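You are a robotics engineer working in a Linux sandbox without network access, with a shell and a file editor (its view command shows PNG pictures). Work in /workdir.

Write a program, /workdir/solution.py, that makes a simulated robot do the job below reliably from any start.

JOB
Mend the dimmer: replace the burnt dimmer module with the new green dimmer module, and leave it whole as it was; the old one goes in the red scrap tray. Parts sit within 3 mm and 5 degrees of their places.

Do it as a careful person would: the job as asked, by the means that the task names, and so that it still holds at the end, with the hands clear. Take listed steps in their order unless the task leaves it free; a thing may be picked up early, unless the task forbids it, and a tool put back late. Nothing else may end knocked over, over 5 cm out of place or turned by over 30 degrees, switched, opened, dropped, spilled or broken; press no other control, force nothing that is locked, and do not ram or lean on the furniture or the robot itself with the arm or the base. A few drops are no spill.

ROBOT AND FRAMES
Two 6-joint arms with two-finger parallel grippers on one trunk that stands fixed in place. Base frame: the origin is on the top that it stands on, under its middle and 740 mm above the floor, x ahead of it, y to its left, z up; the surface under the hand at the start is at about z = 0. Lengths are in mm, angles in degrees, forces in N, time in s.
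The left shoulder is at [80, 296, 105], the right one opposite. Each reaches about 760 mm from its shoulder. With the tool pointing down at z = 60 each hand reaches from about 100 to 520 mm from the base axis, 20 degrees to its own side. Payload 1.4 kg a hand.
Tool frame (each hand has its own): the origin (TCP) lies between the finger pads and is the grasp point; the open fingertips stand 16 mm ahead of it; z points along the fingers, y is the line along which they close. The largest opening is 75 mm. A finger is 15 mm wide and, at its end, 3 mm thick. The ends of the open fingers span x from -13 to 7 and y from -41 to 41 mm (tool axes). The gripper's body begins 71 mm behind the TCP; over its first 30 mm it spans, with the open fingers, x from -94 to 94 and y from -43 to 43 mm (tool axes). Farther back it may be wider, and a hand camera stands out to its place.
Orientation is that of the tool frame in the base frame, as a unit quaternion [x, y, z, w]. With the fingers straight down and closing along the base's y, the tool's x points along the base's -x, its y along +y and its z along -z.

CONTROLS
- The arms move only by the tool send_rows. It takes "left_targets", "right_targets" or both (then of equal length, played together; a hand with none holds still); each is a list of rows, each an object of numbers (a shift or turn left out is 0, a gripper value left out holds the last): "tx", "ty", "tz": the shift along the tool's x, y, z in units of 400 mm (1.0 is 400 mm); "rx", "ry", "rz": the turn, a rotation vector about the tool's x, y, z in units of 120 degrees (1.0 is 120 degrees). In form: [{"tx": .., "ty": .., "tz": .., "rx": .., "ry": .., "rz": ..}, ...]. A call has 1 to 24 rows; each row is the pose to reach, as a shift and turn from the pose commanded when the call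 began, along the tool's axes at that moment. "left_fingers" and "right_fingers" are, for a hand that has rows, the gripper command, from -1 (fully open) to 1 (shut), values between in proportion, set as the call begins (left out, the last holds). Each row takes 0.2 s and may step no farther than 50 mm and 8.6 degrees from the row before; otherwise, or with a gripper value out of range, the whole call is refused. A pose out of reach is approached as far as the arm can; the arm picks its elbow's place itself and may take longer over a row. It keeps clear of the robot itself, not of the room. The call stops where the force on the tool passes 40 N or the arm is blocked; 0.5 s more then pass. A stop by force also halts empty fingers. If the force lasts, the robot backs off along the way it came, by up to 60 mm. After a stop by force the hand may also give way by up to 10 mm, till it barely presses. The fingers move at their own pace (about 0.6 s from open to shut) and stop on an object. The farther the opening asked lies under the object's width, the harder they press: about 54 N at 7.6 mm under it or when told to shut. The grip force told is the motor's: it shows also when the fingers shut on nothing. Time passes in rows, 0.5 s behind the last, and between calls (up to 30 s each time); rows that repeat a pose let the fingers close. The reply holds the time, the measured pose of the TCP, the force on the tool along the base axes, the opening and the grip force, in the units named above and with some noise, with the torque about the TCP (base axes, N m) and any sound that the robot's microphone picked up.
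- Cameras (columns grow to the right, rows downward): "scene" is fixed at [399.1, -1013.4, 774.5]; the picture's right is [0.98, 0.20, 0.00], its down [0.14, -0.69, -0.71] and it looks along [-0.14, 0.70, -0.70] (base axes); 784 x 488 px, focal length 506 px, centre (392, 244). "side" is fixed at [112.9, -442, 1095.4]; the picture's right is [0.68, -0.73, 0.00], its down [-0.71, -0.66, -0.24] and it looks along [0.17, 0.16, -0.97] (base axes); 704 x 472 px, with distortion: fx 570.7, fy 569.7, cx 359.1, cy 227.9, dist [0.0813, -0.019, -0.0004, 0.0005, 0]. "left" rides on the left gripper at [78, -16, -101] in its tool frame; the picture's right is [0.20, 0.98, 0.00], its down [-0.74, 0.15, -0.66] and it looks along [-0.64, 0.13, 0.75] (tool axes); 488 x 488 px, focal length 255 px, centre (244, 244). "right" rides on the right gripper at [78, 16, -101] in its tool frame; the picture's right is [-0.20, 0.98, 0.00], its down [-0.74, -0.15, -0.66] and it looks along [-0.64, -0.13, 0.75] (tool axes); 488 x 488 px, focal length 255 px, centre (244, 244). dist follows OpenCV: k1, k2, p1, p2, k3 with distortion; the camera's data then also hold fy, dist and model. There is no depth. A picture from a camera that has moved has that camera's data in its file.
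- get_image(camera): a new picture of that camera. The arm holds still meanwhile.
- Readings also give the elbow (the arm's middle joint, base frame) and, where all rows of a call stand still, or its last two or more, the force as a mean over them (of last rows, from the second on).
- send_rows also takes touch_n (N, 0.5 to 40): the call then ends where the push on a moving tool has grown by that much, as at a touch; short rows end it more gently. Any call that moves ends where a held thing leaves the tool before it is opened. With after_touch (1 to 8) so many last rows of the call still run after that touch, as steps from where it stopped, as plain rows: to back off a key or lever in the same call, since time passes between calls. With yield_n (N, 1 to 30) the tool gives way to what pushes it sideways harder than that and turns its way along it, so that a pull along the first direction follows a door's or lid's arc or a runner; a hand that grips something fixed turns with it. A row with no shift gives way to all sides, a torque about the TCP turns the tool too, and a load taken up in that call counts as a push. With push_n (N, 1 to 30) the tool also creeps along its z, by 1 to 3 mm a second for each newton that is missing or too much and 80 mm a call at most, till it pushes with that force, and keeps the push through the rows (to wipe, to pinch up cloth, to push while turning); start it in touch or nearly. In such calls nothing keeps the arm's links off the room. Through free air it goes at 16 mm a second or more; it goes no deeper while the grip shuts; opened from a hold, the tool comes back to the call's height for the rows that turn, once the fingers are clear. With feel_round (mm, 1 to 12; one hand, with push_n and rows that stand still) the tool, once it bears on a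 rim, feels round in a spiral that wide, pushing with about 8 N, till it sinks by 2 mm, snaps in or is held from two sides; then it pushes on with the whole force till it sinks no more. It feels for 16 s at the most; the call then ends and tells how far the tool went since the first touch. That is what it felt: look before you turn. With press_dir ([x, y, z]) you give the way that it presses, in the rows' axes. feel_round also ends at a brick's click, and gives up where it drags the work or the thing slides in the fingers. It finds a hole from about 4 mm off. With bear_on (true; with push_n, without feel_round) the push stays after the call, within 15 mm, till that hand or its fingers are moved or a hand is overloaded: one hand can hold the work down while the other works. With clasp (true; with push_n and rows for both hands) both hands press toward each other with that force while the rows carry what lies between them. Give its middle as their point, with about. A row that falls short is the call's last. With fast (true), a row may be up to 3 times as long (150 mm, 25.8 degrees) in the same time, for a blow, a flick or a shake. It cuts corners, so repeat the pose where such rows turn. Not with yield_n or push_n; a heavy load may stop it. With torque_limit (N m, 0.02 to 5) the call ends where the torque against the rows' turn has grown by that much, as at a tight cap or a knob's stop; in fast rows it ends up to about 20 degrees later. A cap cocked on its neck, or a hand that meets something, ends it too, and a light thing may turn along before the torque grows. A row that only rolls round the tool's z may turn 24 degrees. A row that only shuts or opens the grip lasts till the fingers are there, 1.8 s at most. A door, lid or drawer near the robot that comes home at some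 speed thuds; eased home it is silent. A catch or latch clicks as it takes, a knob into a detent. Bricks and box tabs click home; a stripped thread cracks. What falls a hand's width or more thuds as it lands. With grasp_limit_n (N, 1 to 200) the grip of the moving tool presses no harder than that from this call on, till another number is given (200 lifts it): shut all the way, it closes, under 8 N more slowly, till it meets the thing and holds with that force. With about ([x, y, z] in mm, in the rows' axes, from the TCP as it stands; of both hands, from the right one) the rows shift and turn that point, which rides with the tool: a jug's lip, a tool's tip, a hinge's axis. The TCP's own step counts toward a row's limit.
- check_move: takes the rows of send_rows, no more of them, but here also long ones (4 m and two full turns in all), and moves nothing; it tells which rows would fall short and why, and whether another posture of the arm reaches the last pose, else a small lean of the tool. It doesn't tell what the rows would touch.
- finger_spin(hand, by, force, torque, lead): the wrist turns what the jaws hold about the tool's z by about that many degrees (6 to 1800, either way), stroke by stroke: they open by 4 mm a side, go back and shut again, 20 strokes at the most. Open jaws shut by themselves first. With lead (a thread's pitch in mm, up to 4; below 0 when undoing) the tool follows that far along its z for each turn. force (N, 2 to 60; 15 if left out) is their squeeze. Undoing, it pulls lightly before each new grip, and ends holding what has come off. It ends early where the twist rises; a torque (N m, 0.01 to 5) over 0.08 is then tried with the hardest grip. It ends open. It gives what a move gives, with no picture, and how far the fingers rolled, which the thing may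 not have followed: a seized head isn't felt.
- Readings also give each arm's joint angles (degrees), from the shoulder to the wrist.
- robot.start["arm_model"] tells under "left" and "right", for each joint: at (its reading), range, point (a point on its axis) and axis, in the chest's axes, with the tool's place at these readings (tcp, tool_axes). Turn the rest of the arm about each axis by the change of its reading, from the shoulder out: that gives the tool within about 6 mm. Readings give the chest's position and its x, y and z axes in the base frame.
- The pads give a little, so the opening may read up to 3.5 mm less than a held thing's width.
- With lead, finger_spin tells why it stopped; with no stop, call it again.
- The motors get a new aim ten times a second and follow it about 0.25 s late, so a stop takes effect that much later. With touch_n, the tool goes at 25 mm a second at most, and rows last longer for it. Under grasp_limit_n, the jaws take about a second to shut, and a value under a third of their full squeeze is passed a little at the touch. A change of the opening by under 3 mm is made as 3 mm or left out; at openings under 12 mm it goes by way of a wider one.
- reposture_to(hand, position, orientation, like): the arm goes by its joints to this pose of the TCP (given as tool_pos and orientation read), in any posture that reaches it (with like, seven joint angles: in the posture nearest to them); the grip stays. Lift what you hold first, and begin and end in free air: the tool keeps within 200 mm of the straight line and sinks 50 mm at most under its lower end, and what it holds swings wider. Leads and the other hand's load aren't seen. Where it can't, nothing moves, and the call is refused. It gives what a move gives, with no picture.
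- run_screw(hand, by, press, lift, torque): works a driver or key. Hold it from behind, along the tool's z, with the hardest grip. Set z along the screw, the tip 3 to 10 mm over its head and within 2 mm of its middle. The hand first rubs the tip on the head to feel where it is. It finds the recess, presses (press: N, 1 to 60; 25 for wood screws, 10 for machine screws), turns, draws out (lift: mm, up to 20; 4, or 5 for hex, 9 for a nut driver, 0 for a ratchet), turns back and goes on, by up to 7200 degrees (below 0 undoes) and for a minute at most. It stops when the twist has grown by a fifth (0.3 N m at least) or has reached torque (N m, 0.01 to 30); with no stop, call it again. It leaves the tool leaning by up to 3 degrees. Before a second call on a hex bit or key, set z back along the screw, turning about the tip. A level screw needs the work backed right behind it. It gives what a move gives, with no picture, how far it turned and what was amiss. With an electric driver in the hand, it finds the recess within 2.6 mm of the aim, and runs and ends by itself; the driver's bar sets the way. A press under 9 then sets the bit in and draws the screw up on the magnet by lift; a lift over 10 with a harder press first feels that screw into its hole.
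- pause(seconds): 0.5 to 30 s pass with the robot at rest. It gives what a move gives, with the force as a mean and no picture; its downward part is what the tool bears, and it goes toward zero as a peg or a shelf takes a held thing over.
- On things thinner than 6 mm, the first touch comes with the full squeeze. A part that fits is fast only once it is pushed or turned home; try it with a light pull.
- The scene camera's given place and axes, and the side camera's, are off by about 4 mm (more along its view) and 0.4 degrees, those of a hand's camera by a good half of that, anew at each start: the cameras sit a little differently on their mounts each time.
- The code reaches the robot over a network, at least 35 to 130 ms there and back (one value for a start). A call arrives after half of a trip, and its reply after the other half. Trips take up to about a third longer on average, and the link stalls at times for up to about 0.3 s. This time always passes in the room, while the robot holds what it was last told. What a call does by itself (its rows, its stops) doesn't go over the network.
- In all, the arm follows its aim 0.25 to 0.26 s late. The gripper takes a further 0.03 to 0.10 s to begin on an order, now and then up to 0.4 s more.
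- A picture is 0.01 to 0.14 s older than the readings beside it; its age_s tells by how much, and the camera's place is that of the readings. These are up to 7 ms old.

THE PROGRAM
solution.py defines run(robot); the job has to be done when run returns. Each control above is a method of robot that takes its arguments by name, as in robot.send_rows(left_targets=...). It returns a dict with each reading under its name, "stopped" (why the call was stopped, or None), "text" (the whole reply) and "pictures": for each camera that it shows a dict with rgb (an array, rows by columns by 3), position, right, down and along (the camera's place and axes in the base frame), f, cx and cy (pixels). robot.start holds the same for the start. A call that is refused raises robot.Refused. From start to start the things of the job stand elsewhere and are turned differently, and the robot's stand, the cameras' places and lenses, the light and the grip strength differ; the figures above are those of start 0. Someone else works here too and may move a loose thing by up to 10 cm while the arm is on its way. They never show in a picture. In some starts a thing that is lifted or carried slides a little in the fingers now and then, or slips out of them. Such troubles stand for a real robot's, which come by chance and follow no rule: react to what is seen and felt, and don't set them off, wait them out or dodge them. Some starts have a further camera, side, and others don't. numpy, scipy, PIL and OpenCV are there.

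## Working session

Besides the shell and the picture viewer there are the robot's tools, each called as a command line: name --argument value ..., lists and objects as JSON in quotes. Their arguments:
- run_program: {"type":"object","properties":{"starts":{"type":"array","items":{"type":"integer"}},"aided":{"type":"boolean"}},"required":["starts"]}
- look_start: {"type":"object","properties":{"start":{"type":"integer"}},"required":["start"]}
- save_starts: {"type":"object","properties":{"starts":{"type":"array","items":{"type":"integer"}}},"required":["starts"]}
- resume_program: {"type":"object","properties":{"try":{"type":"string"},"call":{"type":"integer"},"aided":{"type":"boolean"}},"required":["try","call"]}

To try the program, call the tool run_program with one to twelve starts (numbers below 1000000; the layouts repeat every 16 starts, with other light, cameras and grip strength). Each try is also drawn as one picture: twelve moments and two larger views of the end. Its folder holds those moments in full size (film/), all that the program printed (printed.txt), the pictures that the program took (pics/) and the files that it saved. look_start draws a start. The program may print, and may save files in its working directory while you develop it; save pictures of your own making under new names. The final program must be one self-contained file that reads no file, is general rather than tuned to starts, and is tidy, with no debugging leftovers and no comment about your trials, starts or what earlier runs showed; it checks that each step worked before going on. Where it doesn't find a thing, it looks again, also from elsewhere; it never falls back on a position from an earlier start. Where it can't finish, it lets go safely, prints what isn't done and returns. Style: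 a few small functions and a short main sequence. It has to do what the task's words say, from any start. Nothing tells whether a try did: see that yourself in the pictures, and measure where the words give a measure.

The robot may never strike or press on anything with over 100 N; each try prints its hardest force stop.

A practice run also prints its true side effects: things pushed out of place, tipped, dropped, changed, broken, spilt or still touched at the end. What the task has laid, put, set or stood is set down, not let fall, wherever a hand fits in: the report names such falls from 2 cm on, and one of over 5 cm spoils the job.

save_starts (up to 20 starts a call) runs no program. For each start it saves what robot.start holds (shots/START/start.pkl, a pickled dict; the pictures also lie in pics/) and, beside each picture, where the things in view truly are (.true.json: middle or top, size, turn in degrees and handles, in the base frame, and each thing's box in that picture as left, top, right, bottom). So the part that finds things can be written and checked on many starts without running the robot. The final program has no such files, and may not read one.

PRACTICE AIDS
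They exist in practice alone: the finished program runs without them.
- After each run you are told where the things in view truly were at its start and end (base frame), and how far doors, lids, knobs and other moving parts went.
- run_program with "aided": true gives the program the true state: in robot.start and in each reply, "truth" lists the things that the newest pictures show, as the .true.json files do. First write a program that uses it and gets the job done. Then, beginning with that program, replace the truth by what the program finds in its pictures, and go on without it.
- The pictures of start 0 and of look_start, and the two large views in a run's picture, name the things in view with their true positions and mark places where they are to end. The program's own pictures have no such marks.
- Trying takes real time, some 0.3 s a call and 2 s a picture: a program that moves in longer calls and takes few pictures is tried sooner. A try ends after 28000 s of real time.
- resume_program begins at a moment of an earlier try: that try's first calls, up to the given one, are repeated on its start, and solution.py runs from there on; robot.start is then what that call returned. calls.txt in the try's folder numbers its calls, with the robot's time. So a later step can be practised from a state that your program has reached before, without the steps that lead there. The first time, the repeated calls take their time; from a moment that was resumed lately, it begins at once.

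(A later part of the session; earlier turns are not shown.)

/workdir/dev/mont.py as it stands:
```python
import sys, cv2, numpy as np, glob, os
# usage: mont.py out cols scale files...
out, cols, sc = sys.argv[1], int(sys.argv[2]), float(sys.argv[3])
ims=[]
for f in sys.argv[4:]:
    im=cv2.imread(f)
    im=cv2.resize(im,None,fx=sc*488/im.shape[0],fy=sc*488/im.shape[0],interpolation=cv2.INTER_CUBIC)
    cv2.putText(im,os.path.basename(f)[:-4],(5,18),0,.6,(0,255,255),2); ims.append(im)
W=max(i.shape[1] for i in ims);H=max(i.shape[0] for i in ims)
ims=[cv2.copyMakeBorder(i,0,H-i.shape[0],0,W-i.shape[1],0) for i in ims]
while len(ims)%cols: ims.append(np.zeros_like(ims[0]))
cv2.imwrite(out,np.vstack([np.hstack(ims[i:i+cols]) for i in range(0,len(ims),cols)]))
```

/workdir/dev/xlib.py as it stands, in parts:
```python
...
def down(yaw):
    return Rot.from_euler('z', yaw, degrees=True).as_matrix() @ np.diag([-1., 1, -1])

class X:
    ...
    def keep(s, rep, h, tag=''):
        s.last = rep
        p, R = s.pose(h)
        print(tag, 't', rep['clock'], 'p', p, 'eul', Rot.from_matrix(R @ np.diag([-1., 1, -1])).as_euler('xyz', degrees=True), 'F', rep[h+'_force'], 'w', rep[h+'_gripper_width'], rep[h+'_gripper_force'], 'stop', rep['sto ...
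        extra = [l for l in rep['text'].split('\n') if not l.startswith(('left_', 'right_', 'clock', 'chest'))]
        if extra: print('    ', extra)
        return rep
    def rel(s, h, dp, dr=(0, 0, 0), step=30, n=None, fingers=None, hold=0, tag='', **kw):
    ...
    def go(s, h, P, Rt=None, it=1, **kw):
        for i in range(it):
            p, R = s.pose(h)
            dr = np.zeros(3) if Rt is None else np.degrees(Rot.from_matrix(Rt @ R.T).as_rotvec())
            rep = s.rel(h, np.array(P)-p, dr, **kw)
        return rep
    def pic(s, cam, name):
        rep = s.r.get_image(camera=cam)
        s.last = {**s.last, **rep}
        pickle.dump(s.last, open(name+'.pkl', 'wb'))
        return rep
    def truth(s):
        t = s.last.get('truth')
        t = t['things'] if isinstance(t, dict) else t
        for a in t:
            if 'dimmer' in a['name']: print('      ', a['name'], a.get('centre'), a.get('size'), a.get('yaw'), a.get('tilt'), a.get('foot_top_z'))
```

View /workdir/v/m.png

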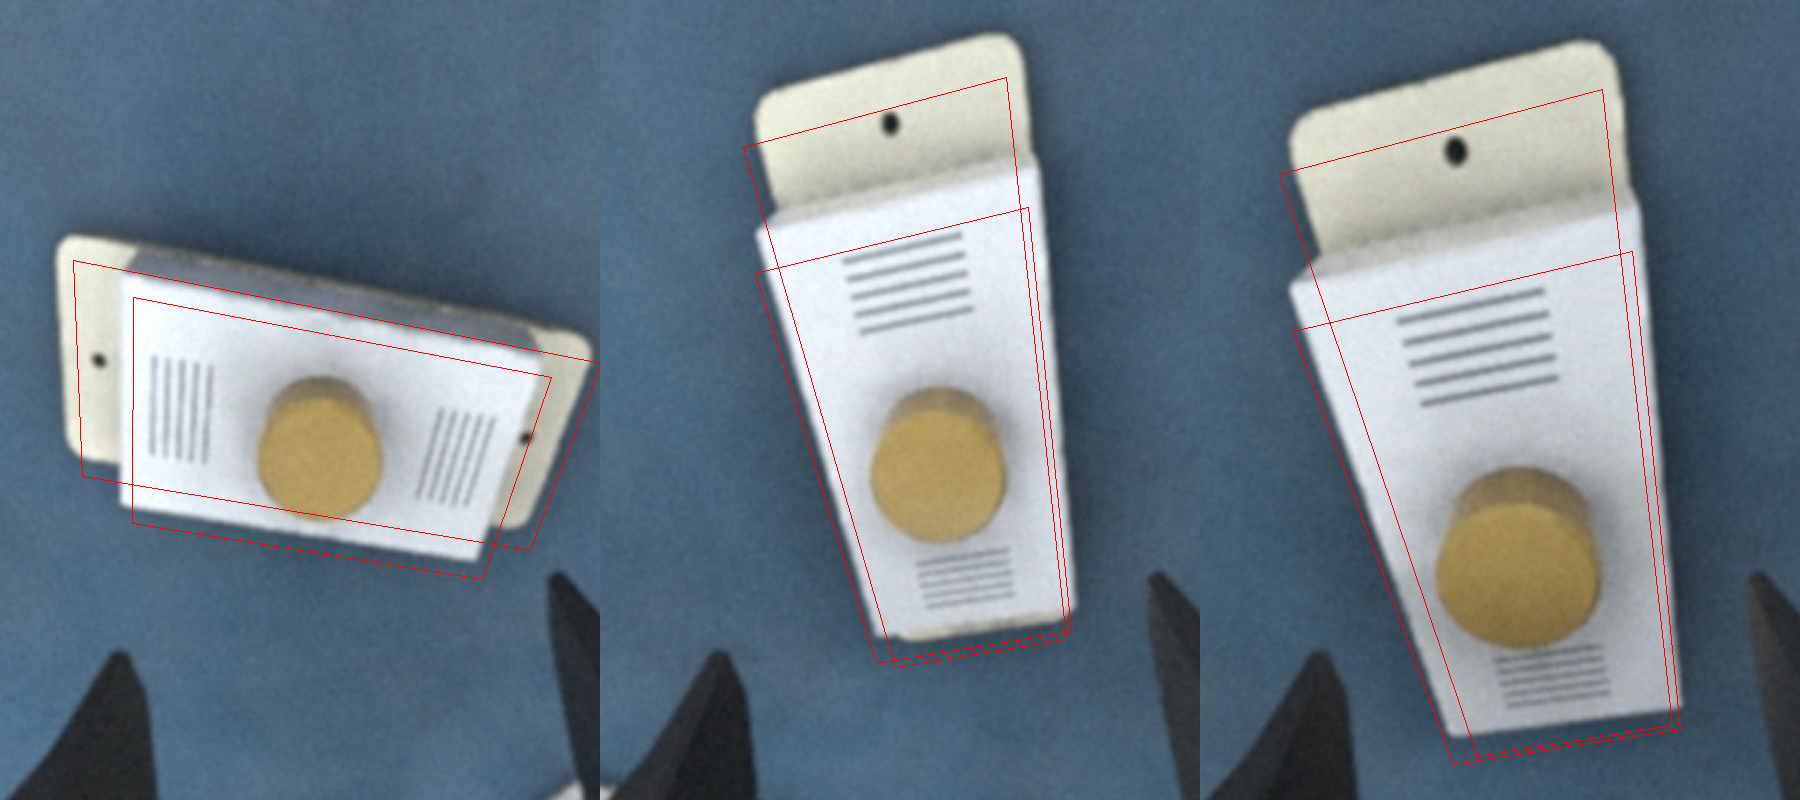

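```bash
cd /workdir; cat > dev/fit0.py <<'EOF'
import numpy as np, cv2
from scipy.spatial.transform import Rotation as Rot
def pose(R=np.eye(3), p=(0,0,0)):
    T=np.eye(4); T[:3,:3]=R; T[:3,3]=p; return T
def flat(x,y,yaw,z=0): return pose(Rot.from_euler('z',yaw,degrees=True).as_matrix(),(x,y,z))
inv=np.linalg.inv
def apply(T,P): return P@T[:3,:3].T+T[:3,3]
def twist(v): return pose(Rot.from_rotvec(v[3:],degrees=True).as_matrix(),v[:3])
def untwist(T): return np.r_[T[:3,3],Rot.from_matrix(T[:3,:3]).as_rotvec(degrees=True)]
def cam_pose(p):
    R=Rot.from_matrix(np.c_[p['right'],p['down'],p['along']]).as_matrix()
    return pose(R,p['position'])
def project(p,Pc): return Pc[...,:2]/Pc[...,2:]*p['f']+np.array([p['cx'],p['cy']])-0.5
BRIGHT=np.array([.5,.35,.15]); TAN=np.array([.7,.3,-1.]); GREEN=np.array([-.3,1,-.7]); BLUE=np.array([-.5,-.5,1.])
def seg(a,b,out,ch,step=2.,kind=0):
    a,b=np.array(a,float),np.array(b,float); n=max(2,int(np.linalg.norm(b-a)/step))
    s=(np.arange(n)+.5)/n; t=(b-a)/np.linalg.norm(b-a)
    return np.c_[a+s[:,None]*(b-a),np.tile(np.r_[t,out,ch,kind],(n,1))]
def rect(a,b,z,ch,m=1.5,c=(0,0),step=2.):
    E=[seg((-a+m,s*b,z),(a-m,s*b,z),(0,s,0),ch,step) for s in (-1,1)]+[seg((s*a,-b+m,z),(s*a,b-m,z),(s,0,0),ch,step) for s in (-1,1)]
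    E=np.vstack(E); E[:,:2]+=c; return E
def ring(r,z,ch,c=(0,0),n=None):
    n=n or max(10,int(r*3)); a=np.arange(n)*2*np.pi/n; o=np.c_[np.cos(a),np.sin(a),0*a]
    return np.c_[o*r+[*c,z],-o[:,1],o[:,0],0*a,o,np.tile(np.r_[ch,0],(n,1))]
def box(a,b,z0,z1,c=(0,0)):
    return np.array([[1,0,0,a+c[0]],[-1,0,0,a-c[0]],[0,1,0,b+c[1]],[0,-1,0,b-c[1]],[0,0,1,z1],[0,0,-1,-z0]],float)
def cyl(r,z0,z1):
    a=np.arange(16)*np.pi/8
    return np.vstack([np.c_[np.cos(a),np.sin(a),0*a,0*a+r*.98],[0,0,1,z1],[0,0,-1,-z0]])
def hidden(P,eye,solids,shrink=.3):
    H=np.zeros(len(P),bool)
    for S in solids:
        f0=P@S[:,:3].T-S[:,3]+shrink; d=(eye-P)@S[:,:3].T
        t=-f0/np.where(abs(d)<1e-9,1e-9,d)
        lo=np.where(d<0,t,0).max(1).clip(0); hi=np.where(d>=0,t,1).min(1)
        H|=lo<hi
    return H
def measure(p,img,E,T,r):
    Pc=apply(T,E[:,:3]); uv=project(p,Pc)
    t=project(p,apply(T,E[:,:3]+.1*E[:,3:6]))-uv; o=project(p,apply(T,E[:,:3]+.1*E[:,6:9]))-uv
    n=np.c_[-t[:,1],t[:,0]]; n/=np.linalg.norm(n,axis=1)[:,None]; n*=np.where((n*o).sum(1)<0,-1,1)[:,None]
    s=np.arange(-r-1.5,r+1.51,.5); G=(uv[:,None]+s[None,:,None]*n[:,None]).astype('f4')
    prof=(cv2.remap(img,G[...,0],G[...,1],cv2.INTER_CUBIC,borderMode=cv2.BORDER_REPLICATE)*E[:,None,9:12]).sum(2)
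    g=np.where(E[:,12:]==0,prof[:,1:-5]*0+(prof[:,1:-5]-prof[:,5:-1]),(prof[:,3:-3]-.5*(prof[:,:-6]+prof[:,6:])))
    s=s[3:-3]; k=np.argmax(g*np.exp(-.5*(s/r)**2),1); i=np.arange(len(E))
    for _ in range(2):
        k=k.clip(1,len(s)-2); k=k+np.argmax(np.c_[g[i,k-1],g[i,k],g[i,k+1]],1)-1
    ok=(k>0)&(k<len(s)-1); k=k.clip(1,len(s)-2)
    a,b,c=g[i,k-1],g[i,k],g[i,k+1]
    d=s[k]+.25*((a-c)/np.minimum(a-2*b+c,-1e-6)).clip(-1,1)
    ok&=(b>5)&(uv>4).all(1)&(uv<np.array(img.shape[1::-1])-5).all(1)
    return uv,n,d,ok*np.minimum(b/20,1).clip(0)
def fit(p,E,solids,T,ranges=(14,10,6,4,3,2,2),sig=(20,20,20,6,6,6)):
    img=cv2.GaussianBlur(p['rgb'].astype('f4'),(0,0),.6); T0=T
    for r in ranges:
        V=E[~hidden(E[:,:3],inv(T)[:3,3],solids)]
        if r>3: V=V[V[:,12]==0]
        uv,n,d,w=measure(p,img,V,T,r); tgt=uv+n*d[:,None]
        for it in range(4):
            res=lambda T:((project(p,apply(T,V[:,:3]))-tgt)*n).sum(1)
            e=res(T); J=np.array([(res(T@twist(v))-e)/1e-3 for v in np.eye(6)*1e-3]).T
            W=w/(1+(e/(max(.4,r/3/(1+it))))**2)**2
            Pm=np.diag(1/np.array(sig,float)**2)
            T=T@twist(-np.linalg.solve(J.T@(J*W[:,None])+Pm,J.T@(W*e)+Pm@untwist(inv(T0)@T)))
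    return T,V,tgt,n,e,w
def draw(p,V,T,tgt=None,w=None,sc=4,im=None):
    if im is None: im=cv2.resize(p['rgb'][:,:,::-1],None,fx=sc,fy=sc,interpolation=cv2.INTER_CUBIC)
    uv=project(p,apply(T,V[:,:3]))
    for i,q in enumerate(uv):
        cv2.circle(im,tuple(np.int32((q+.5)*sc)),1,(0,0,255),-1)
        if tgt is not None and w[i]>0: cv2.circle(im,tuple(np.int32((tgt[i]+.5)*sc)),1,(0,255,0),-1)
    return im
def closed0():
    E=np.vstack([rect(52.5,29.5,33,BRIGHT),ring(15.5,52,TAN)]+[seg((s*73,-22,8),(s*73,22,8),(s,0,0),BRIGHT) for s in (-1,1)]+[seg((s*54,t*29.5,8),(s*66,t*29.5,8),(0,t,0),BRIGHT) for s in (-1,1) for t in (-1,1)])
    return E,[box(52.5,29.5,8,33),cyl(16,34,52)]
EOF
cat > dev/t2.py <<'EOF'
import sys,pickle; sys.path.insert(0,'dev')
from fit0 import *
np.set_printoptions(precision=2, suppress=True, linewidth=160)
E,S=closed0(); out=[]
for n in ('a0','a1','a2'):
    p=pickle.load(open(f'runs/002_start8/{n}.pkl','rb'))['pictures']['right']
    W=flat(337,-217,-112); C=cam_pose(p)
    T,V,tgt,nn,e,w=fit(p,E,S,inv(C)@W,ranges=(20,14,10,6,4,3,2,2))
    Ct=W@inv(T)
    print(Ct[:3,3]-C[:3,3],Rot.from_matrix(Ct[:3,:3]@C[:3,:3].T).as_rotvec(degrees=True),np.median(abs(e[w>0])), untwist(inv(W)@C@T))
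    out.append(draw(p,V,T,tgt,w,3)[0:800,400:1000])
cv2.imwrite('v/m.png',np.hstack(out))
EOF
python3 dev/t2.py
```

```text
[-2.69 -0.2  -3.96] [ 0.21 -2.37  0.33] 0.14318543134872577 [ 3.75 -6.3   0.93 -2.12 -1.08 -0.33]
[-0.78  5.45 -0.74] [ 0.07 -1.85  0.45] 0.17792408274283184 [ 7.79 -3.22 -0.66 -1.69 -0.76 -0.45]
[-2.38  3.58 -2.14] [ 0.58 -2.59  0.5 ] 0.11957990592806143 [ 7.28 -2.6  -0.45 -2.18 -1.51 -0.5 ]
```

View /workdir/v/m.png

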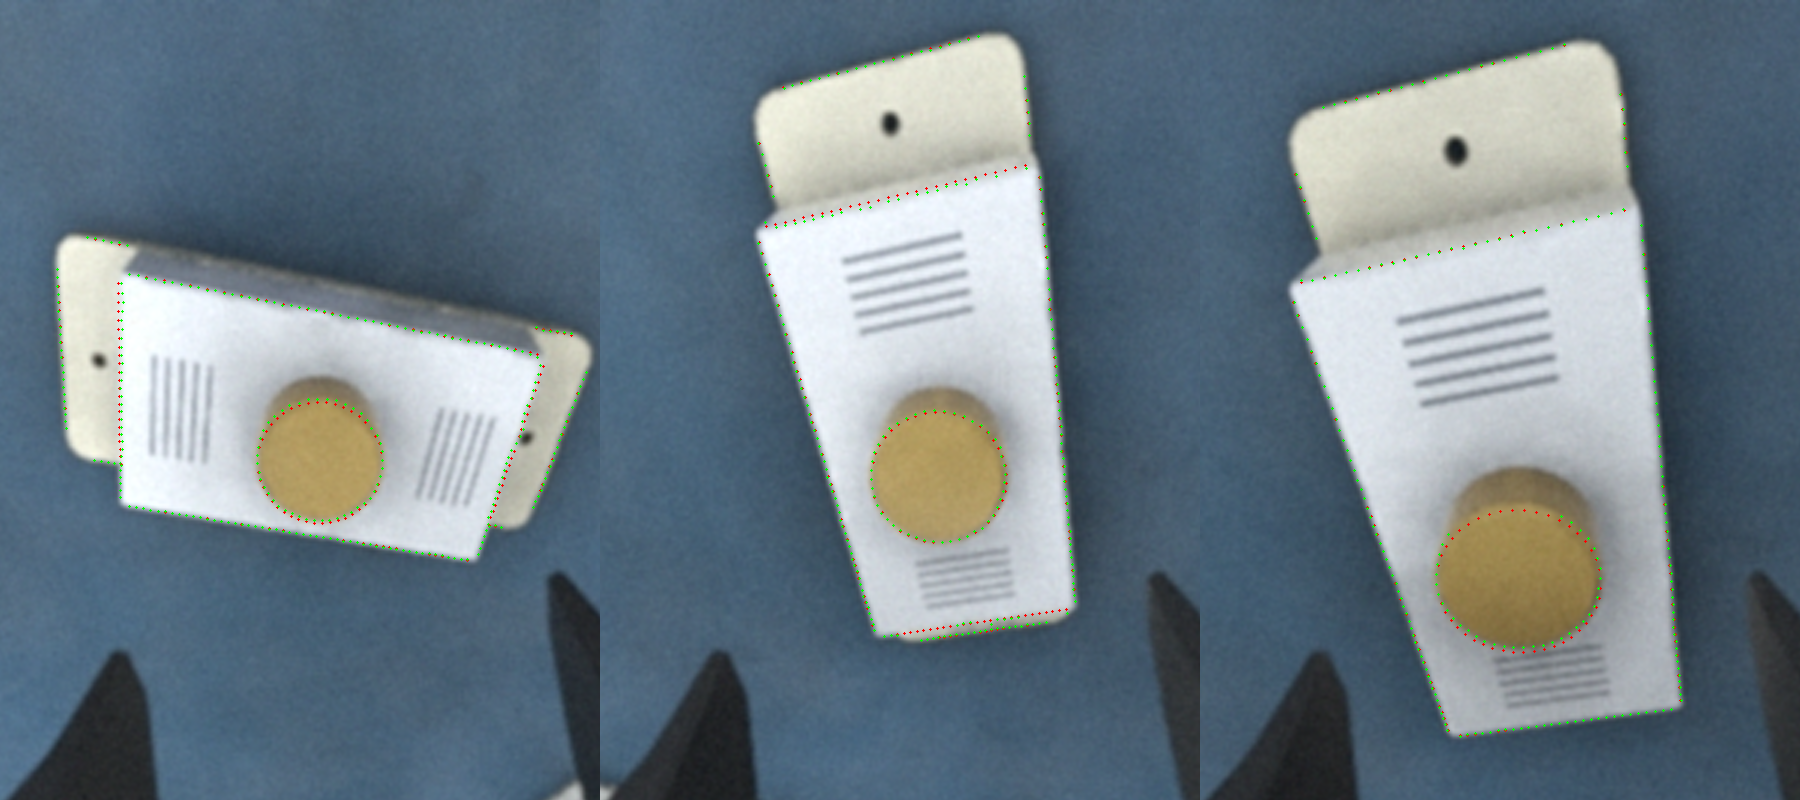

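```bash
cd /workdir; cat > dev/e2.py <<'EOF'
def see(x,h,name,E,S,W,ranges=(20,14,10,6,4,3,2,2)):
    p=x.pic(h,name)['pictures'][h]; C=cam_pose(p)
    T=fit(p,E,S,inv(C)@W,ranges=ranges)[0]
    D=C@T; P,R=x.pose(h)
    print('   tool in part', untwist(inv(D)@pose(R,P)@pose(np.diag([-1.,1,-1]))))
    return D
def goto(x,h,T,**k): return x.go(h,T[:3,3],T[:3,:3],**k)
def run(robot):
    x = X(robot); h = 'right'
    x.last={**x.last}
    if 'right_tool_pos' not in x.last: x.last=robot.pause(seconds=0.5)
    E,S=closed0()
    D=see(x,h,'b0',E,S,flat(337,-217,68))
    G=lambda z:pose(down(0),(0,0,z))
    goto(x,h,D@G(75),it=2,fingers=-0.3)
    D=see(x,h,'b1',E,S,D)
    goto(x,h,D@G(53),it=2,step=8)
    D=see(x,h,'b2',E,S,D,(4,3,2,2))
    x.rel(h,[0,0,0],fingers=1,hold=3,grasp_limit_n=30)
    x.pic(h,'b3'); x.truth()
    for i in range(5):
        x.rel(h,[0,0,5],step=2,hold=2); x.pic(h,f'b4{i}'); x.truth()
    x.rel(h,[0,0,20],step=5,hold=2); x.pic(h,'b5'); x.pic('scene','b6'); x.truth()
EOF
cat dev/xlib.py dev/fit0.py dev/e2.py | sed "s/if not l.startswith(('left_', 'right_'/if not l.startswith(('left', 'right'/" > solution.py; sed -i "s/if not l.startswith(('left_', 'right_'/if not l.startswith(('left', 'right'/" dev/xlib.py
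```

```text
(no output)
```

resume_program --try "002_start8" --call 9 --aided true

```text
start 8: the program ran to its end; ended at 24 s after 22 calls; force stops 0; side effects: dim knob is still touched; picture: runs/003_start8/film.png
truly, at the start (base frame, mm): dimmer base middle [337.0, -217.0, 6.0], turned -112.0 degrees; green dimmer module middle [398.0, -437.0, 20.0], turned 120.0 degrees; dimmer cover middle [337.0, -217.0, 21.0], turned -112.0 degrees; dimmer knob middle [337.0, -217.0, 43.0], turned -112.0 degrees; red scrap tray top [183.0, 23.0, 4.0], turned -32.0 degrees; masking tape middle [359.0, 274.0, 13.0], turned 39.0 degrees; bench bin middle [246.0, 416.0, 30.0], turned -47.0 degrees; leaflet middle [567.0, -46.0, 133.0], turned -48.0 degrees; scrap tray middle [183.0, 23.0, 15.0], turned -32.0 degrees
truly, at the end (base frame, mm): dimmer base middle [332.0, -217.0, 36.0], turned -112.0 degrees; green dimmer module middle [398.0, -437.0, 20.0], turned 120.0 degrees; dimmer cover middle [333.0, -217.0, 51.0], turned -112.0 degrees; dimmer knob middle [333.0, -217.0, 73.0], turned -112.0 degrees; red scrap tray top [183.0, 23.0, 4.0], turned -32.0 degrees; masking tape middle [359.0, 274.0, 13.0], turned 39.0 degrees; bench bin middle [246.0, 416.0, 30.0], turned -47.0 degrees; leaflet middle [567.0, -46.0, 133.0], turned -48.0 degrees; scrap tray middle [183.0, 23.0, 15.0], turned -32.0 degrees
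217.0, 6.0] [146.0, 59.0, 12.0] -112.0 0 [0.0, 12.0]
       green dimmer module [398.0, -437.0, 20.0] [58.0, 38.0, 39.0] 120.0 0 [0.0, 39.0]
       dimmer cover [335.0, -217.0, 21.0] [105.0, 59.0, 25.0] -112.0 0 [8.0, 33.0]
       dimmer knob [335.0, -217.0, 43.0] [32.0, 32.0, 18.0] -112.0 0 [34.0, 52.0]
 t 17.4 p [ 332.4 -222.8   53.9] eul [ 2.99  2.   67.62] F [-1.3, -0.4, -2.5] w 31.2 27.1 stop None []
       dimmer base [334.0, -217.0, 8.0] [146.0, 59.0, 12.0] -112.0 1 [2.0, 15.0]
       green dimmer module [398.0, -437.0, 20.0] [58.0, 38.0, 39.0] 120.0 0 [0.0, 39.0]
       dimmer cover [334.0, -217.0, 23.0] [105.0, 59.0, 25.0] -112.0 1 [10.0, 36.0]
       dimmer knob [334.0, -217.0, 45.0] [32.0, 32.0, 18.0] -112.0 1 [36.0, 54.0]
 t 19.0 p [ 331.1 -223.1   56.6] eul [ 3.34  2.31 67.64] F [-1.4, -1.0, -1.6] w 31.2 27.2 stop None []
       dimmer base [332.0, -218.0, 11.0] [146.0, 59.0, 12.0] -112.0 1 [4.0, 18.0]
       green dimmer module [398.0, -437.0, 20.0] [58.0, 38.0, 39.0] 120.0 0 [0.0, 39.0]
       dimmer cover [333.0, -218.0, 26.0] [105.0, 59.0, 25.0] -112.0 1 [12.0, 39.0]
       dimmer knob [333.0, -218.0, 48.0] [32.0, 32.0, 18.0] -112.0 1 [39.0, 57.0]
 t 20.7 p [ 332.1 -222.8   61.1] eul [ 3.34  2.32 67.54] F [-1.4, -0.9, -2.4] w 31.2 27.2 stop None []
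       dimmer base [333.0, -217.0, 15.0] [146.0, 59.0, 12.0] -112.0 1 [8.0, 23.0]
       green dimmer module [398.0, -437.0, 20.0] [58.0, 38.0, 39.0] 120.0 0 [0.0, 39.0]
       dimmer cover [333.0, -217.0, 30.0] [105.0, 59.0, 25.0] -112.0 1 [16.0, 43.0]
       dimmer knob [334.0, -217.0, 52.0] [32.0, 32.0, 18.0] -112.0 1 [43.0, 61.0]
 t 22.4 p [ 331.4 -222.9   64.2] eul [ 3.63  2.54 67.56] F [0.3, -2.6, -2.4] w 31.2 27.3 stop None []
       dimmer base [332.0, -218.0, 19.0] [146.0, 59.0, 12.0] -112.0 1 [11.0, 26.0]
       green dimmer module [398.0, -437.0, 20.0] [58.0, 38.0, 39.0] 120.0 0 [0.0, 39.0]
       dimmer cover [333.0, -218.0, 33.0] [105.0, 59.0, 25.0] -112.0 1 [19.0, 47.0]
       dimmer knob [333.0, -217.0, 56.0] [32.0, 32.0, 18.0] -112.0 1 [46.0, 65.0]
 t 24.2 p [ 332.  -222.8   82.3] eul [ 3.92  2.76 67.73] F [0.4, -0.1, -2.8] w 31.2 26.7 stop None []
       dimmer base [332.0, -217.0, 36.0] [146.0, 59.0, 12.0] -112.0 2 [28.0, 45.0]
       green dimmer module [398.0, -437.0, 20.0] [58.0, 38.0, 39.0] 120.0 0 [0.0, 39.0]
       dimmer cover [333.0, -217.0, 51.0] [105.0, 59.0, 25.0] -112.0 2 [37.0, 65.0]
       dimmer knob [333.0, -217.0, 73.0] [32.0, 32.0, 18.0] -112.0 2 [64.0, 83.0]
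```

```bash
cd /workdir; grep -v "^       " runs/003_start8/printed.txt; ls runs/003_start8/pics | tr '\n' ' '; python3 dev/mont.py v/m.png 3 1.1 $(ls runs/003_start8/pics/*_right.png | sed -n '2,4p;9p') runs/003_start8/pics/*_scene.png
```

```text
   tool in part [ 5.73  1.5  79.18 -1.24 -0.28  0.58]
 t 9.2 p [ 336.5 -220.6   75.8] eul [ 1.18  0.32 67.42] F [-0.7, 1.2, 0.6] w 49.0 0.0 stop None []
 t 9.9 p [ 334.6 -224.    73.7] eul [ 1.84  0.29 67.32] F [-1.6, 0.0, 0.7] w 49.0 0.1 stop None []
   tool in part [-1.89  0.22 73.76 -0.53 -1.21 -0.06]
 t 11.2 p [ 334.5 -223.6   54.4] eul [ 2.73  1.21 67.35] F [-0.8, -0.2, 1.2] w 49.0 0.0 stop None []
 t 12.0 p [ 334.2 -222.1   53.3] eul [ 2.8   1.3  67.51] F [-0.3, -1.0, 1.9] w 49.0 0.1 stop None []
   tool in part [ 0.7   0.55 53.04  0.54  0.81 -0.32]
 t 14.1 p [ 334.4 -222.2   51.1] eul [ 2.67  1.52 67.61] F [0.9, -1.1, 1.9] w 31.2 27.6 stop None []
 t 15.7 p [ 333.8 -222.3   51.3] eul [ 2.74  1.62 67.61] F [-1.3, -1.5, -2.3] w 31.2 27.0 stop None []
 t 17.4 p [ 332.4 -222.8   53.9] eul [ 2.99  2.   67.62] F [-1.3, -0.4, -2.5] w 31.2 27.1 stop None []
 t 19.0 p [ 331.1 -223.1   56.6] eul [ 3.34  2.31 67.64] F [-1.4, -1.0, -1.6] w 31.2 27.2 stop None []
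 t 20.7 p [ 332.1 -222.8   61.1] eul [ 3.34  2.32 67.54] F [-1.4, -0.9, -2.4] w 31.2 27.2 stop None []
 t 22.4 p [ 331.4 -222.9   64.2] eul [ 3.63  2.54 67.56] F [0.3, -2.6, -2.4] w 31.2 27.3 stop None []
 t 24.2 p [ 332.  -222.8   82.3] eul [ 3.92  2.76 67.73] F [0.4, -0.1, -2.8] w 31.2 26.7 stop None []
012_right.json 012_right.png 015_right.json 015_right.png 019_right.json 019_right.png 021_right.json 021_right.png 023_right.json 023_right.png 026_right.json 026_right.png 028_right.json 028_right.png 030_right.json 030_right.png 032_right.json 032_right.png 035_right.json 035_right.png 036_scene.json 036_scene.png 
```

View /workdir/runs/003_start8/film.png

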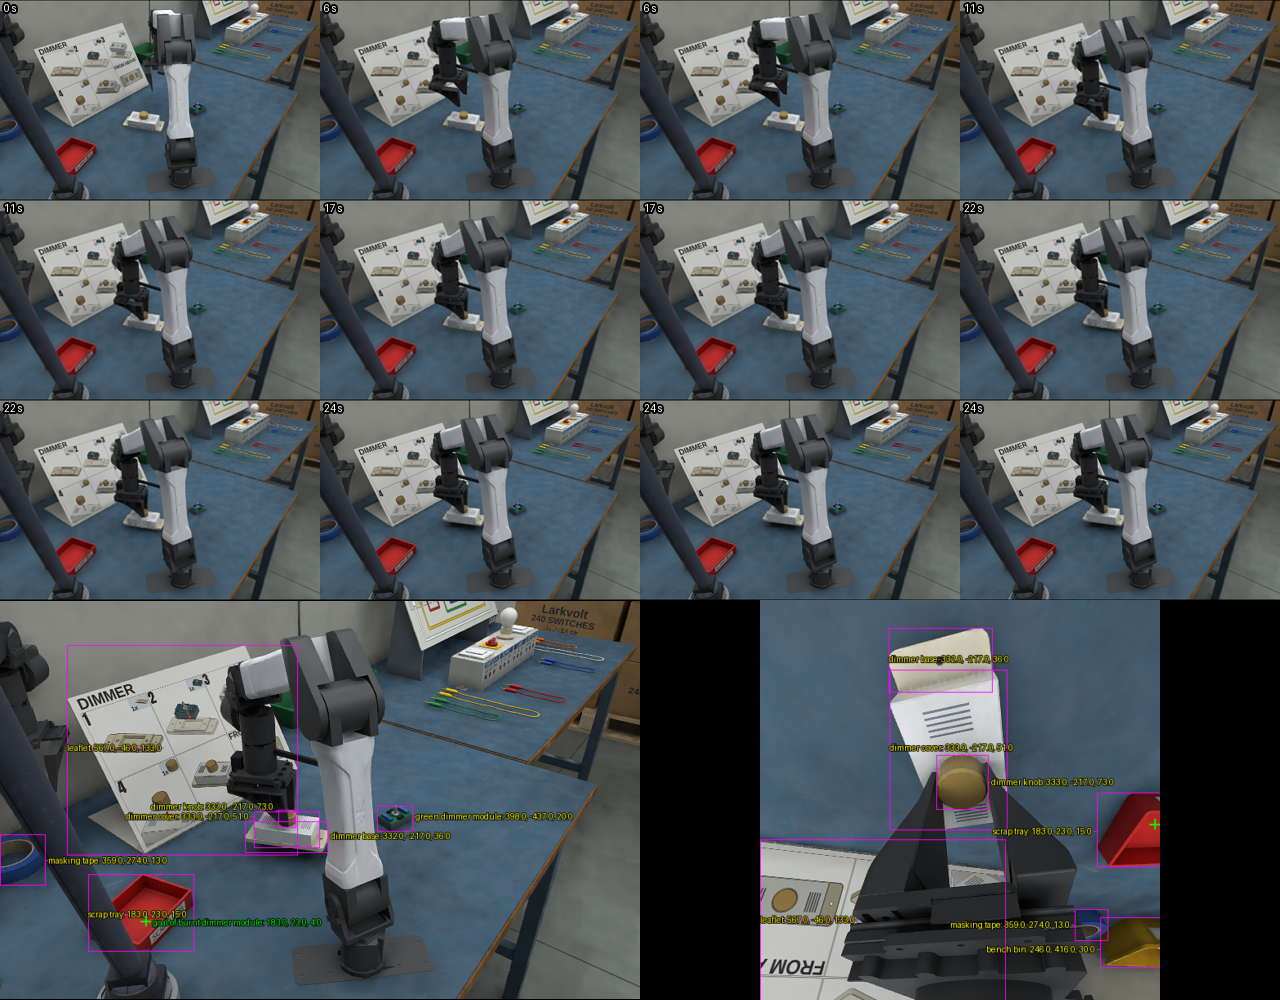

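```bash
cd /workdir; cat > dev/t3.py <<'EOF'
import sys,pickle; sys.path.insert(0,'dev')
from fit0 import *
out=[]
for s,cam,h in ((11,'scene','right'),(15,'scene','right'),(14,'scene','left'),(13,'scene','right'),(3,'scene','left'),(0,'scene','right')):
    d=pickle.load(open(f'shots/{s}/start.pkl','rb')); p=d['pictures'][cam]
    T=inv(cam_pose(p))@pose(Rot.from_quat(d[h+'_orientation']).as_matrix(),d[h+'_tool_pos'])
    sc=4; im=cv2.resize(p['rgb'][:,:,::-1],None,fx=sc,fy=sc,interpolation=cv2.INTER_CUBIC)
    im=np.uint8(255*(im/255.)**.6)
    P=lambda q:np.int32(project(p,apply(T,np.array(q,float)))*sc)
    for z in (-71,-101): cv2.polylines(im,[P([[94,43,z],[-94,43,z],[-94,-43,z],[94,-43,z]])],True,(0,0,255),1)
    for v,c in (([40,0,0],(0,0,255)),([0,40,0],(0,255,0)),([0,0,16],(255,0,0))): cv2.polylines(im,[P([[0,0,0],v])],False,c,2)
    cv2.polylines(im,[P([[-44,0,-71],[-44,0,-240]])],False,(0,255,255),1)
    c=P([[0,0,-100]])[0]
    out.append(cv2.resize(cv2.getRectSubPix(im,(900,900),(float(c[0]),float(c[1]))),(560,560),interpolation=cv2.INTER_AREA))
cv2.imwrite('v/m.png',np.vstack([np.hstack(out[:3]),np.hstack(out[3:])]))
EOF
python3 dev/t3.py
python3 -c "
import pickle,numpy as np
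np.set_printoptions(precision=2,suppress=True)
for s in (0,1,5,8):
  d=pickle.load(open(f'shots/{s}/start.pkl','rb'))
  for h in ('left','right'):
    m=d['arm_model'][h];P=np.array(m['point']);A=np.array(m['axis']);R=np.array(m['tool_axes']).T;t=np.array(m['tcp'])
    n=A[1]; rad=np.cross(n,[0,0,1])
    print(s,h,m['at'],'rad',(P-P[0])@rad,'lat',(P-P[0])@n,'z',P[:,2]+105,'j7 in tool',R.T@(P[6]-t),'j6',R.T@(P[5]-t),'j5',R.T@(P[4]-t),np.linalg.norm(P[3]-P[1]),np.linalg.norm(P[4]-P[3]), np.degrees(np.arctan2(rad[1],rad[0])))
"
```

```text
0 left [11.2, 3.72, 0.0, 102.49, 73.36, 89.31, 11.0] rad [  0.    19.98  19.98  37.11 289.13 329.17 290.01] lat [ 0.   -0.02 -0.02  0.01 -0.06  0.02 -0.39] z [ 64.1 105.  105.  368.5 357.7 284.  248.4] j7 in tool [ -44.06    0.01 -130.99] j6 [ -82.77   -7.53 -166.29] j5 [ -43.82   -0.95 -240.29] 264.05563807652356 252.24091658571177 -11.19757032689454
0 right [-62.05, 21.85, 0.0, 80.12, 77.51, 90.31, -61.76] rad [  0.    20.04  20.04 118.18 370.29 410.46 371.32] lat [ 0.    0.01  0.01  0.    0.03 -0.   -0.17] z [ 64.1 105.  105.  350.1 358.  284.3 248.7] j7 in tool [ -44.04    0.04 -131.02] j6 [ -62.7   -34.74 -166.26] j5 [ -43.69   -0.12 -240.32] 264.02064313231267 252.24777501496425 -62.04851449519694
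1 left [0.56, 25.08, 0.0, 76.16, 79.47, 89.33, 0.57] rad [  0.    20.    20.   131.91 383.94 422.54 382.54] lat [ 0.   -0.01 -0.01 -0.02  0.02 -0.   -0.39] z [ 64.1 105.  105.  344.1 355.2 280.7 245.9] j7 in tool [ -43.95    0.07 -130.98] j6 [ -83.51   -0.34 -166.28] j5 [ -43.98   -0.79 -240.29] 263.99172335510826 252.2557630659803 -0.555751631490544
1 right [0.54, 26.0, 0.0, 73.73, 81.61, 89.23, 0.58] rad [  0.    20.    20.   135.71 387.33 425.14 384.84] lat [0.   0.01 0.01 0.02 0.06 0.   0.48] z [ 64.1 105.  105.  342.3 360.  285.1 250.8] j7 in tool [ -44.02   -0.02 -131.08] j6 [ -83.5     0.37 -166.32] j5 [ -43.94    1.03 -240.3 ] 264.00566281805396 252.23324523147224 0.5385644652780025
5 left [0.48, 24.97, 0.0, 76.36, 79.34, 89.28, 0.72] rad [  0.    20.    20.   131.51 383.53 422.13 382.23] lat [ 0.   -0.03 -0.03  0.   -0.08 -0.05 -0.49] z [ 64.1 105.  105.  344.4 355.  280.6 245.7] j7 in tool [ -44.05   -0.01 -130.95] j6 [ -83.53   -0.52 -166.32] j5 [ -44.05   -0.97 -240.26] 264.0935818985384 252.23243249035204 -0.48127322857653604
5 right [0.54, 26.09, 0.0, 73.64, 81.43, 89.46, 0.74] rad [  0.    20.    20.   136.11 387.73 425.74 385.54] lat [ 0.    0.01  0.01  0.02  0.06 -0.    0.38] z [ 64.1 105.  105.  342.1 359.9 285.1 250.6] j7 in tool [ -44.04    0.06 -131.04] j6 [ -83.53    0.52 -166.35] j5 [ -44.01    0.76 -240.36] 264.0015719650169 252.24028227069522 0.5385644652780025
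8 left [11.86, 25.4, 0.0, 70.44, 85.48, 89.31, 11.67] rad [  0.    20.03  20.03 133.25 383.09 420.9  380.52] lat [ 0.    0.02  0.02 -0.02  0.02 -0.01 -0.42] z [ 64.1 105.  105.  343.5 378.3 303.4 269. ] j7 in tool [ -43.94    0.02 -130.95] j6 [ -82.69   -8.   -166.27] j5 [ -43.81   -0.84 -240.28] 264.01094674274395 252.23596095719577 -11.858265221180893
8 right [0.47, 26.01, 0.0, 72.98, 83.04, 89.43, 0.61] rad [  0.    20.    20.   135.81 387.13 424.03 383.23] lat [ 0.    0.04  0.04  0.    0.06 -0.03  0.4 ] z [ 64.1 105.  105.  342.3 363.3 287.9 254.1] j7 in tool [ -43.98    0.08 -131.05] j6 [ -83.56    0.42 -166.27] j5 [ -44.      0.82 -240.31] 264.04874549976563 252.18465456882979 0.4640856646800507
```

View /workdir/v/m.png

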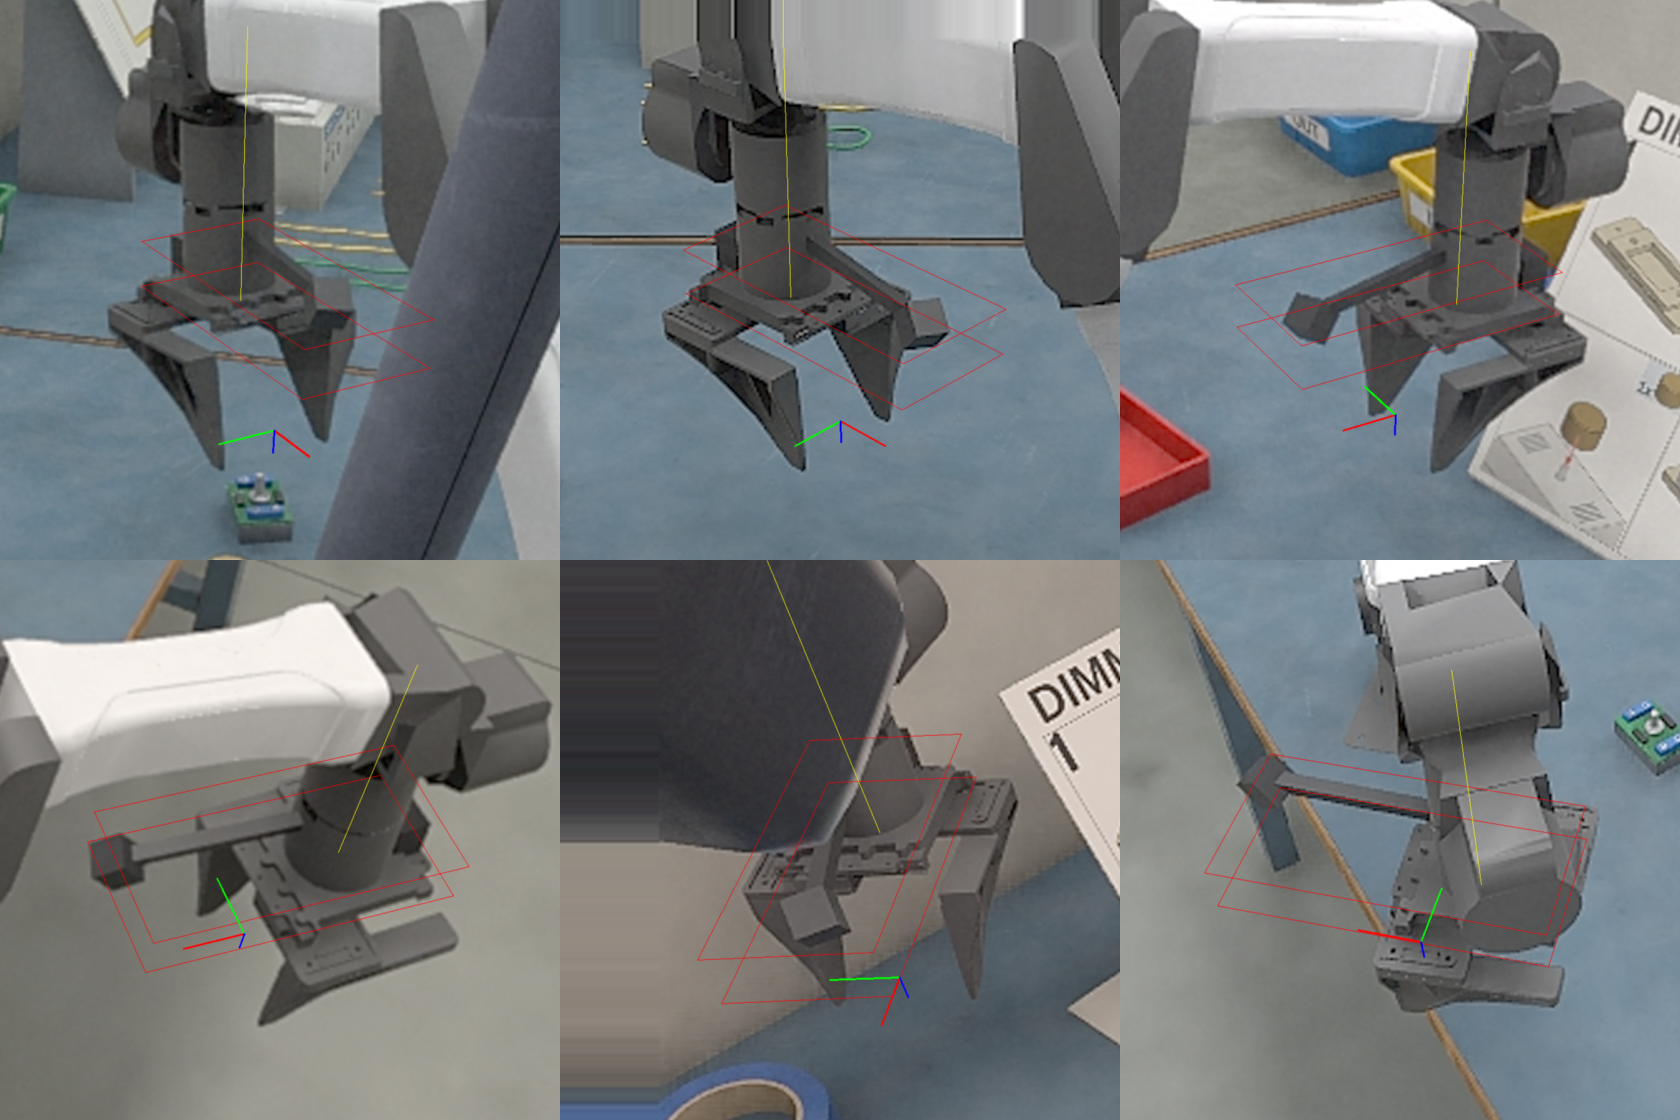

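save_starts --starts '[16,17,18,19,20,21,22,23,24,25,26,27,28,29,30,31,1000,2001,3002,4003]'

```text
shots/16: start.pkl, pics/000_scene.true.json, pics/000_right.true.json, pics/000_left.true.json, pics/000_side.true.json
shots/17: start.pkl, pics/000_scene.true.json, pics/000_right.true.json, pics/000_left.true.json, pics/000_side.true.json
shots/18: start.pkl, pics/000_scene.true.json, pics/000_right.true.json, pics/000_left.true.json, pics/000_side.true.json
shots/19: start.pkl, pics/000_scene.true.json, pics/000_right.true.json, pics/000_left.true.json, pics/000_side.true.json
shots/20: start.pkl, pics/000_scene.true.json, pics/000_right.true.json, pics/000_left.true.json, pics/000_side.true.json
shots/21: start.pkl, pics/000_scene.true.json, pics/000_right.true.json, pics/000_left.true.json, pics/000_side.true.json
shots/22: start.pkl, pics/000_scene.true.json, pics/000_right.true.json, pics/000_left.true.json, pics/000_side.true.json
shots/23: start.pkl, pics/000_scene.true.json, pics/000_right.true.json, pics/000_left.true.json, pics/000_side.true.json
shots/24: start.pkl, pics/000_scene.true.json, pics/000_right.true.json, pics/000_left.true.json, pics/000_side.true.json
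shots/25: start.pkl, pics/000_scene.true.json, pics/000_right.true.json, pics/000_left.true.json, pics/000_side.true.json
shots/26: start.pkl, pics/000_scene.true.json, pics/000_right.true.json, pics/000_left.true.json, pics/000_side.true.json
shots/27: start.pkl, pics/000_scene.true.json, pics/000_right.true.json, pics/000_left.true.json, pics/000_side.true.json
shots/28: start.pkl, pics/000_scene.true.json, pics/000_right.true.json, pics/000_left.true.json, pics/000_side.true.json
shots/29: start.pkl, pics/000_scene.true.json, pics/000_right.true.json, pics/000_left.true.json, pics/000_side.true.json
shots/30: start.pkl, pics/000_scene.true.json, pics/000_right.true.json, pics/000_left.true.json, pics/000_side.true.json
shots/31: start.pkl, pics/000_scene.true.json, pics/000_right.true.json, pics/000_left.true.json, pics/000_side.true.json
shots/1000: start.pkl, pics/000_scene.true.json, pics/000_right.true.json, pics/000_left.true.json, pics/000_side.true.json
shots/2001: start.pkl, pics/000_scene.true.json, pics/000_right.true.json, pics/000_left.true.json, pics/000_side.true.json
shots/3002: start.pkl, pics/000_scene.true.json, pics/000_right.true.json, pics/000_left.true.json, pics/000_side.true.json
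shots/4003: start.pkl, pics/000_scene.true.json, pics/000_right.true.json, pics/000_left.true.json, pics/000_side.true.json
```

```bash
cd /workdir; python3 -c "
import pickle,json,glob
import numpy as np
for s in list(range(16,32))+[1000,2001,3002,4003]:
    d=pickle.load(open(f'shots/{s}/start.pkl','rb'))
    t={a['name']:a for a in json.load(open(f'shots/{s}/pics/000_scene.true.json'))['things']}
    P=d['pictures']
    print(s,s%16,t['dimmer base']['centre'][:2],t['dimmer base']['yaw'],t['green dimmer module']['centre'][:2],t['green dimmer module']['yaw'],t['leaflet']['centre'][:2],'sc',P['scene']['position'].round(),P['scene']['f'],'dist' in P['scene'],'side',(P['side']['position'].round(),P['side']['rgb'].shape[:2],P['side']['f'],P['side'].get('model')) if 'side' in P else None,P['left']['f'],P['left']['rgb'].shape[0])
for s in range(16):
    P=pickle.load(open(f'shots/{s}/start.pkl','rb'))['pictures']
    print(s,P['side']['position'].round(),P['side']['rgb'].shape[:2],P['side']['f'],P['side'].get('model'),P['side'].get('dist'))
"
```

```text
16 0 [454.0, -552.0] -72.0 [275.0, -348.0] -43.0 [530.0, -25.0] sc [-481.  111. 1141.] 670.4 False side (array([  18., -535., 1421.]), (472, 704), 645.5, 'radial') 254.8 488
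17 1 [224.0, 183.0] -127.0 [222.0, -40.0] -120.0 [496.0, 109.0] sc [-544. -753.  831.] 670.4 False side (array([ -79.,   32., 1110.]), (472, 704), 510.8, 'radial') 254.8 488
18 2 [284.0, 252.0] -55.0 [100.0, 54.0] 103.0 [551.0, -29.0] sc [-646.  196.  884.] 670.4 False side (array([ 296.,  692., 1290.]), (472, 704), 645.5, 'radial') 254.8 488
19 3 [238.0, -284.0] -100.0 [374.0, -162.0] -115.0 [570.0, -40.0] sc [-452.  -39. 1131.] 670.4 False side (array([ 325.,  -28., 1011.]), (472, 704), 389.5, 'radial') 254.8 488
20 4 [275.0, 187.0] -143.0 [247.0, 48.0] -112.0 [539.0, -136.0] sc [1229. -471. 1012.] 670.4 False side (array([ 464.,  381., 1015.]), (472, 704), 625.7, 'radial') 254.8 488
21 5 [264.0, -342.0] -26.0 [351.0, -526.0] -93.0 [578.0, -161.0] sc [-178.  470.  735.] 670.4 False side (array([ 207., -550., 1367.]), (472, 704), 592.1, 'radial') 254.8 488
22 6 [229.0, -214.0] -121.0 [314.0, -373.0] -150.0 [600.0, -13.0] sc [ 735. -936.  857.] 670.4 False side (array([-67., 118., 984.]), (472, 704), 583.7, 'radial') 254.8 488
23 7 [248.0, -112.0] -104.0 [326.0, -431.0] -6.0 [551.0, -57.0] sc [-20. 502. 928.] 483.5 False side (array([ -57., -142., 1065.]), (472, 704), 493.7, 'radial') 254.8 488
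24 8 [337.0, -217.0] -112.0 [398.0, -437.0] 120.0 [567.0, -46.0] sc [-597.  -53. 1030.] 670.4 False side (array([ 538., -239., 1026.]), (472, 704), 514.4, 'radial') 254.8 488
25 9 [207.0, -42.0] -50.0 [289.0, -404.0] -138.0 [495.0, -50.0] sc [-139.  359.  869.] 648.7 False side (array([-197., -265., 1326.]), (472, 704), 645.5, 'radial') 254.8 488
26 10 [400.0, -76.0] -96.0 [235.0, -141.0] -156.0 [579.0, -84.0] sc [-111.  461.  818.] 568.9 False side (array([  50., -117.,  976.]), (472, 704), 551.0, 'radial') 254.8 488
27 11 [372.0, -249.0] -109.0 [484.0, -344.0] 158.0 [506.0, 69.0] sc [  507. -1155.   813.] 670.4 False side (array([ 406., -179., 1394.]), (472, 704), 645.5, 'radial') 254.8 488
28 12 [313.0, -82.0] -32.0 [258.0, -452.0] -61.0 [591.0, -30.0] sc [656. 520. 798.] 458.3 False side (array([  -5., -195., 1052.]), (472, 704), 464.3, 'radial') 254.8 488
29 13 [365.0, 284.0] 24.0 [435.0, 413.0] -78.0 [66.0, 574.0] sc [1357.  475.  853.] 670.4 False side (array([ 540.,  104., 1066.]), (472, 704), 580.5, 'radial') 254.8 488
30 14 [220.0, 228.0] -112.0 [408.0, 60.0] 39.0 [629.0, 170.0] sc [ 116. -431.  867.] 560.8 False side (array([ 495.,  215., 1046.]), (472, 704), 594.0, 'radial') 254.8 488
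31 15 [396.0, -173.0] 14.0 [292.0, -252.0] 173.0 [576.0, 16.0] sc [-271.  378.  640.] 670.4 False side (array([   4., -103.,  993.]), (472, 704), 549.3, 'radial') 254.8 488
1000 8 [337.0, -217.0] -112.0 [398.0, -437.0] 120.0 [567.0, -46.0] sc [-1070.   130.  1036.] 670.4 False side (array([ 117., -120., 1043.]), (472, 704), 567.0, 'radial') 254.8 488
2001 1 [224.0, 183.0] -127.0 [222.0, -40.0] -120.0 [496.0, 109.0] sc [-513. -704.  923.] 670.4 False side (array([-214.,   69., 1073.]), (472, 704), 512.2, 'radial') 254.8 488
3002 10 [400.0, -76.0] -96.0 [235.0, -141.0] -156.0 [579.0, -84.0] sc [-174.  476.  770.] 598.4 False side (array([ 303.,   22., 1009.]), (472, 704), 447.2, 'radial') 254.8 488
4003 3 [238.0, -284.0] -100.0 [374.0, -162.0] -115.0 [570.0, -40.0] sc [-246. -150.  855.] 670.4 False side (array([304.,  73., 991.]), (472, 704), 408.4, 'radial') 254.8 488
0 [ 113. -442. 1095.] (472, 704) 570.7 radial [ 0.0813 -0.019  -0.0004  0.0005  0.    ]
1 [-136.  118. 1104.] (472, 704) 519.3 radial [ 0.0813 -0.019  -0.0004  0.0005  0.    ]
2 [ 393.  655. 1305.] (472, 704) 645.5 radial [ 0.0813 -0.019  -0.0004  0.0005  0.    ]
3 [355. 170. 953.] (472, 704) 485.6 radial [ 0.0813 -0.019  -0.0004  0.0005  0.    ]
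4 [ 502.  -16. 1065.] (472, 704) 576.3 radial [ 0.0813 -0.019  -0.0004  0.0005  0.    ]
5 [ 173. -502. 1382.] (472, 704) 563.5 radial [ 0.0813 -0.019  -0.0004  0.0005  0.    ]
6 [  29.    9. 1028.] (472, 704) 607.1 radial [ 0.0813 -0.019  -0.0004  0.0005  0.    ]
7 [ 354.  -66. 1120.] (472, 704) 585.1 radial [ 0.0813 -0.019  -0.0004  0.0005  0.    ]
8 [127. 117. 994.] (472, 704) 492.6 radial [ 0.0813 -0.019  -0.0004  0.0005  0.    ]
9 [ -13. -238. 1013.] (472, 704) 498.1 radial [ 0.0813 -0.019  -0.0004  0.0005  0.    ]
10 [ 90. -69. 992.] (472, 704) 535.0 radial [ 0.0813 -0.019  -0.0004  0.0005  0.    ]
11 [ 18. -56. 996.] (472, 704) 581.9 radial [ 0.0813 -0.019  -0.0004  0.0005  0.    ]
12 [-118.  -69. 1394.] (472, 704) 645.5 radial [ 0.0813 -0.019  -0.0004  0.0005  0.    ]
13 [ 550.  139. 1065.] (472, 704) 564.2 radial [ 0.0813 -0.019  -0.0004  0.0005  0.    ]
14 [ 517.  109. 1044.] (472, 704) 456.8 radial [ 0.0813 -0.019  -0.0004  0.0005  0.    ]
15 [-224.  -39. 1279.] (472, 704) 645.5 radial [ 0.0813 -0.019  -0.0004  0.0005  0.    ]
```

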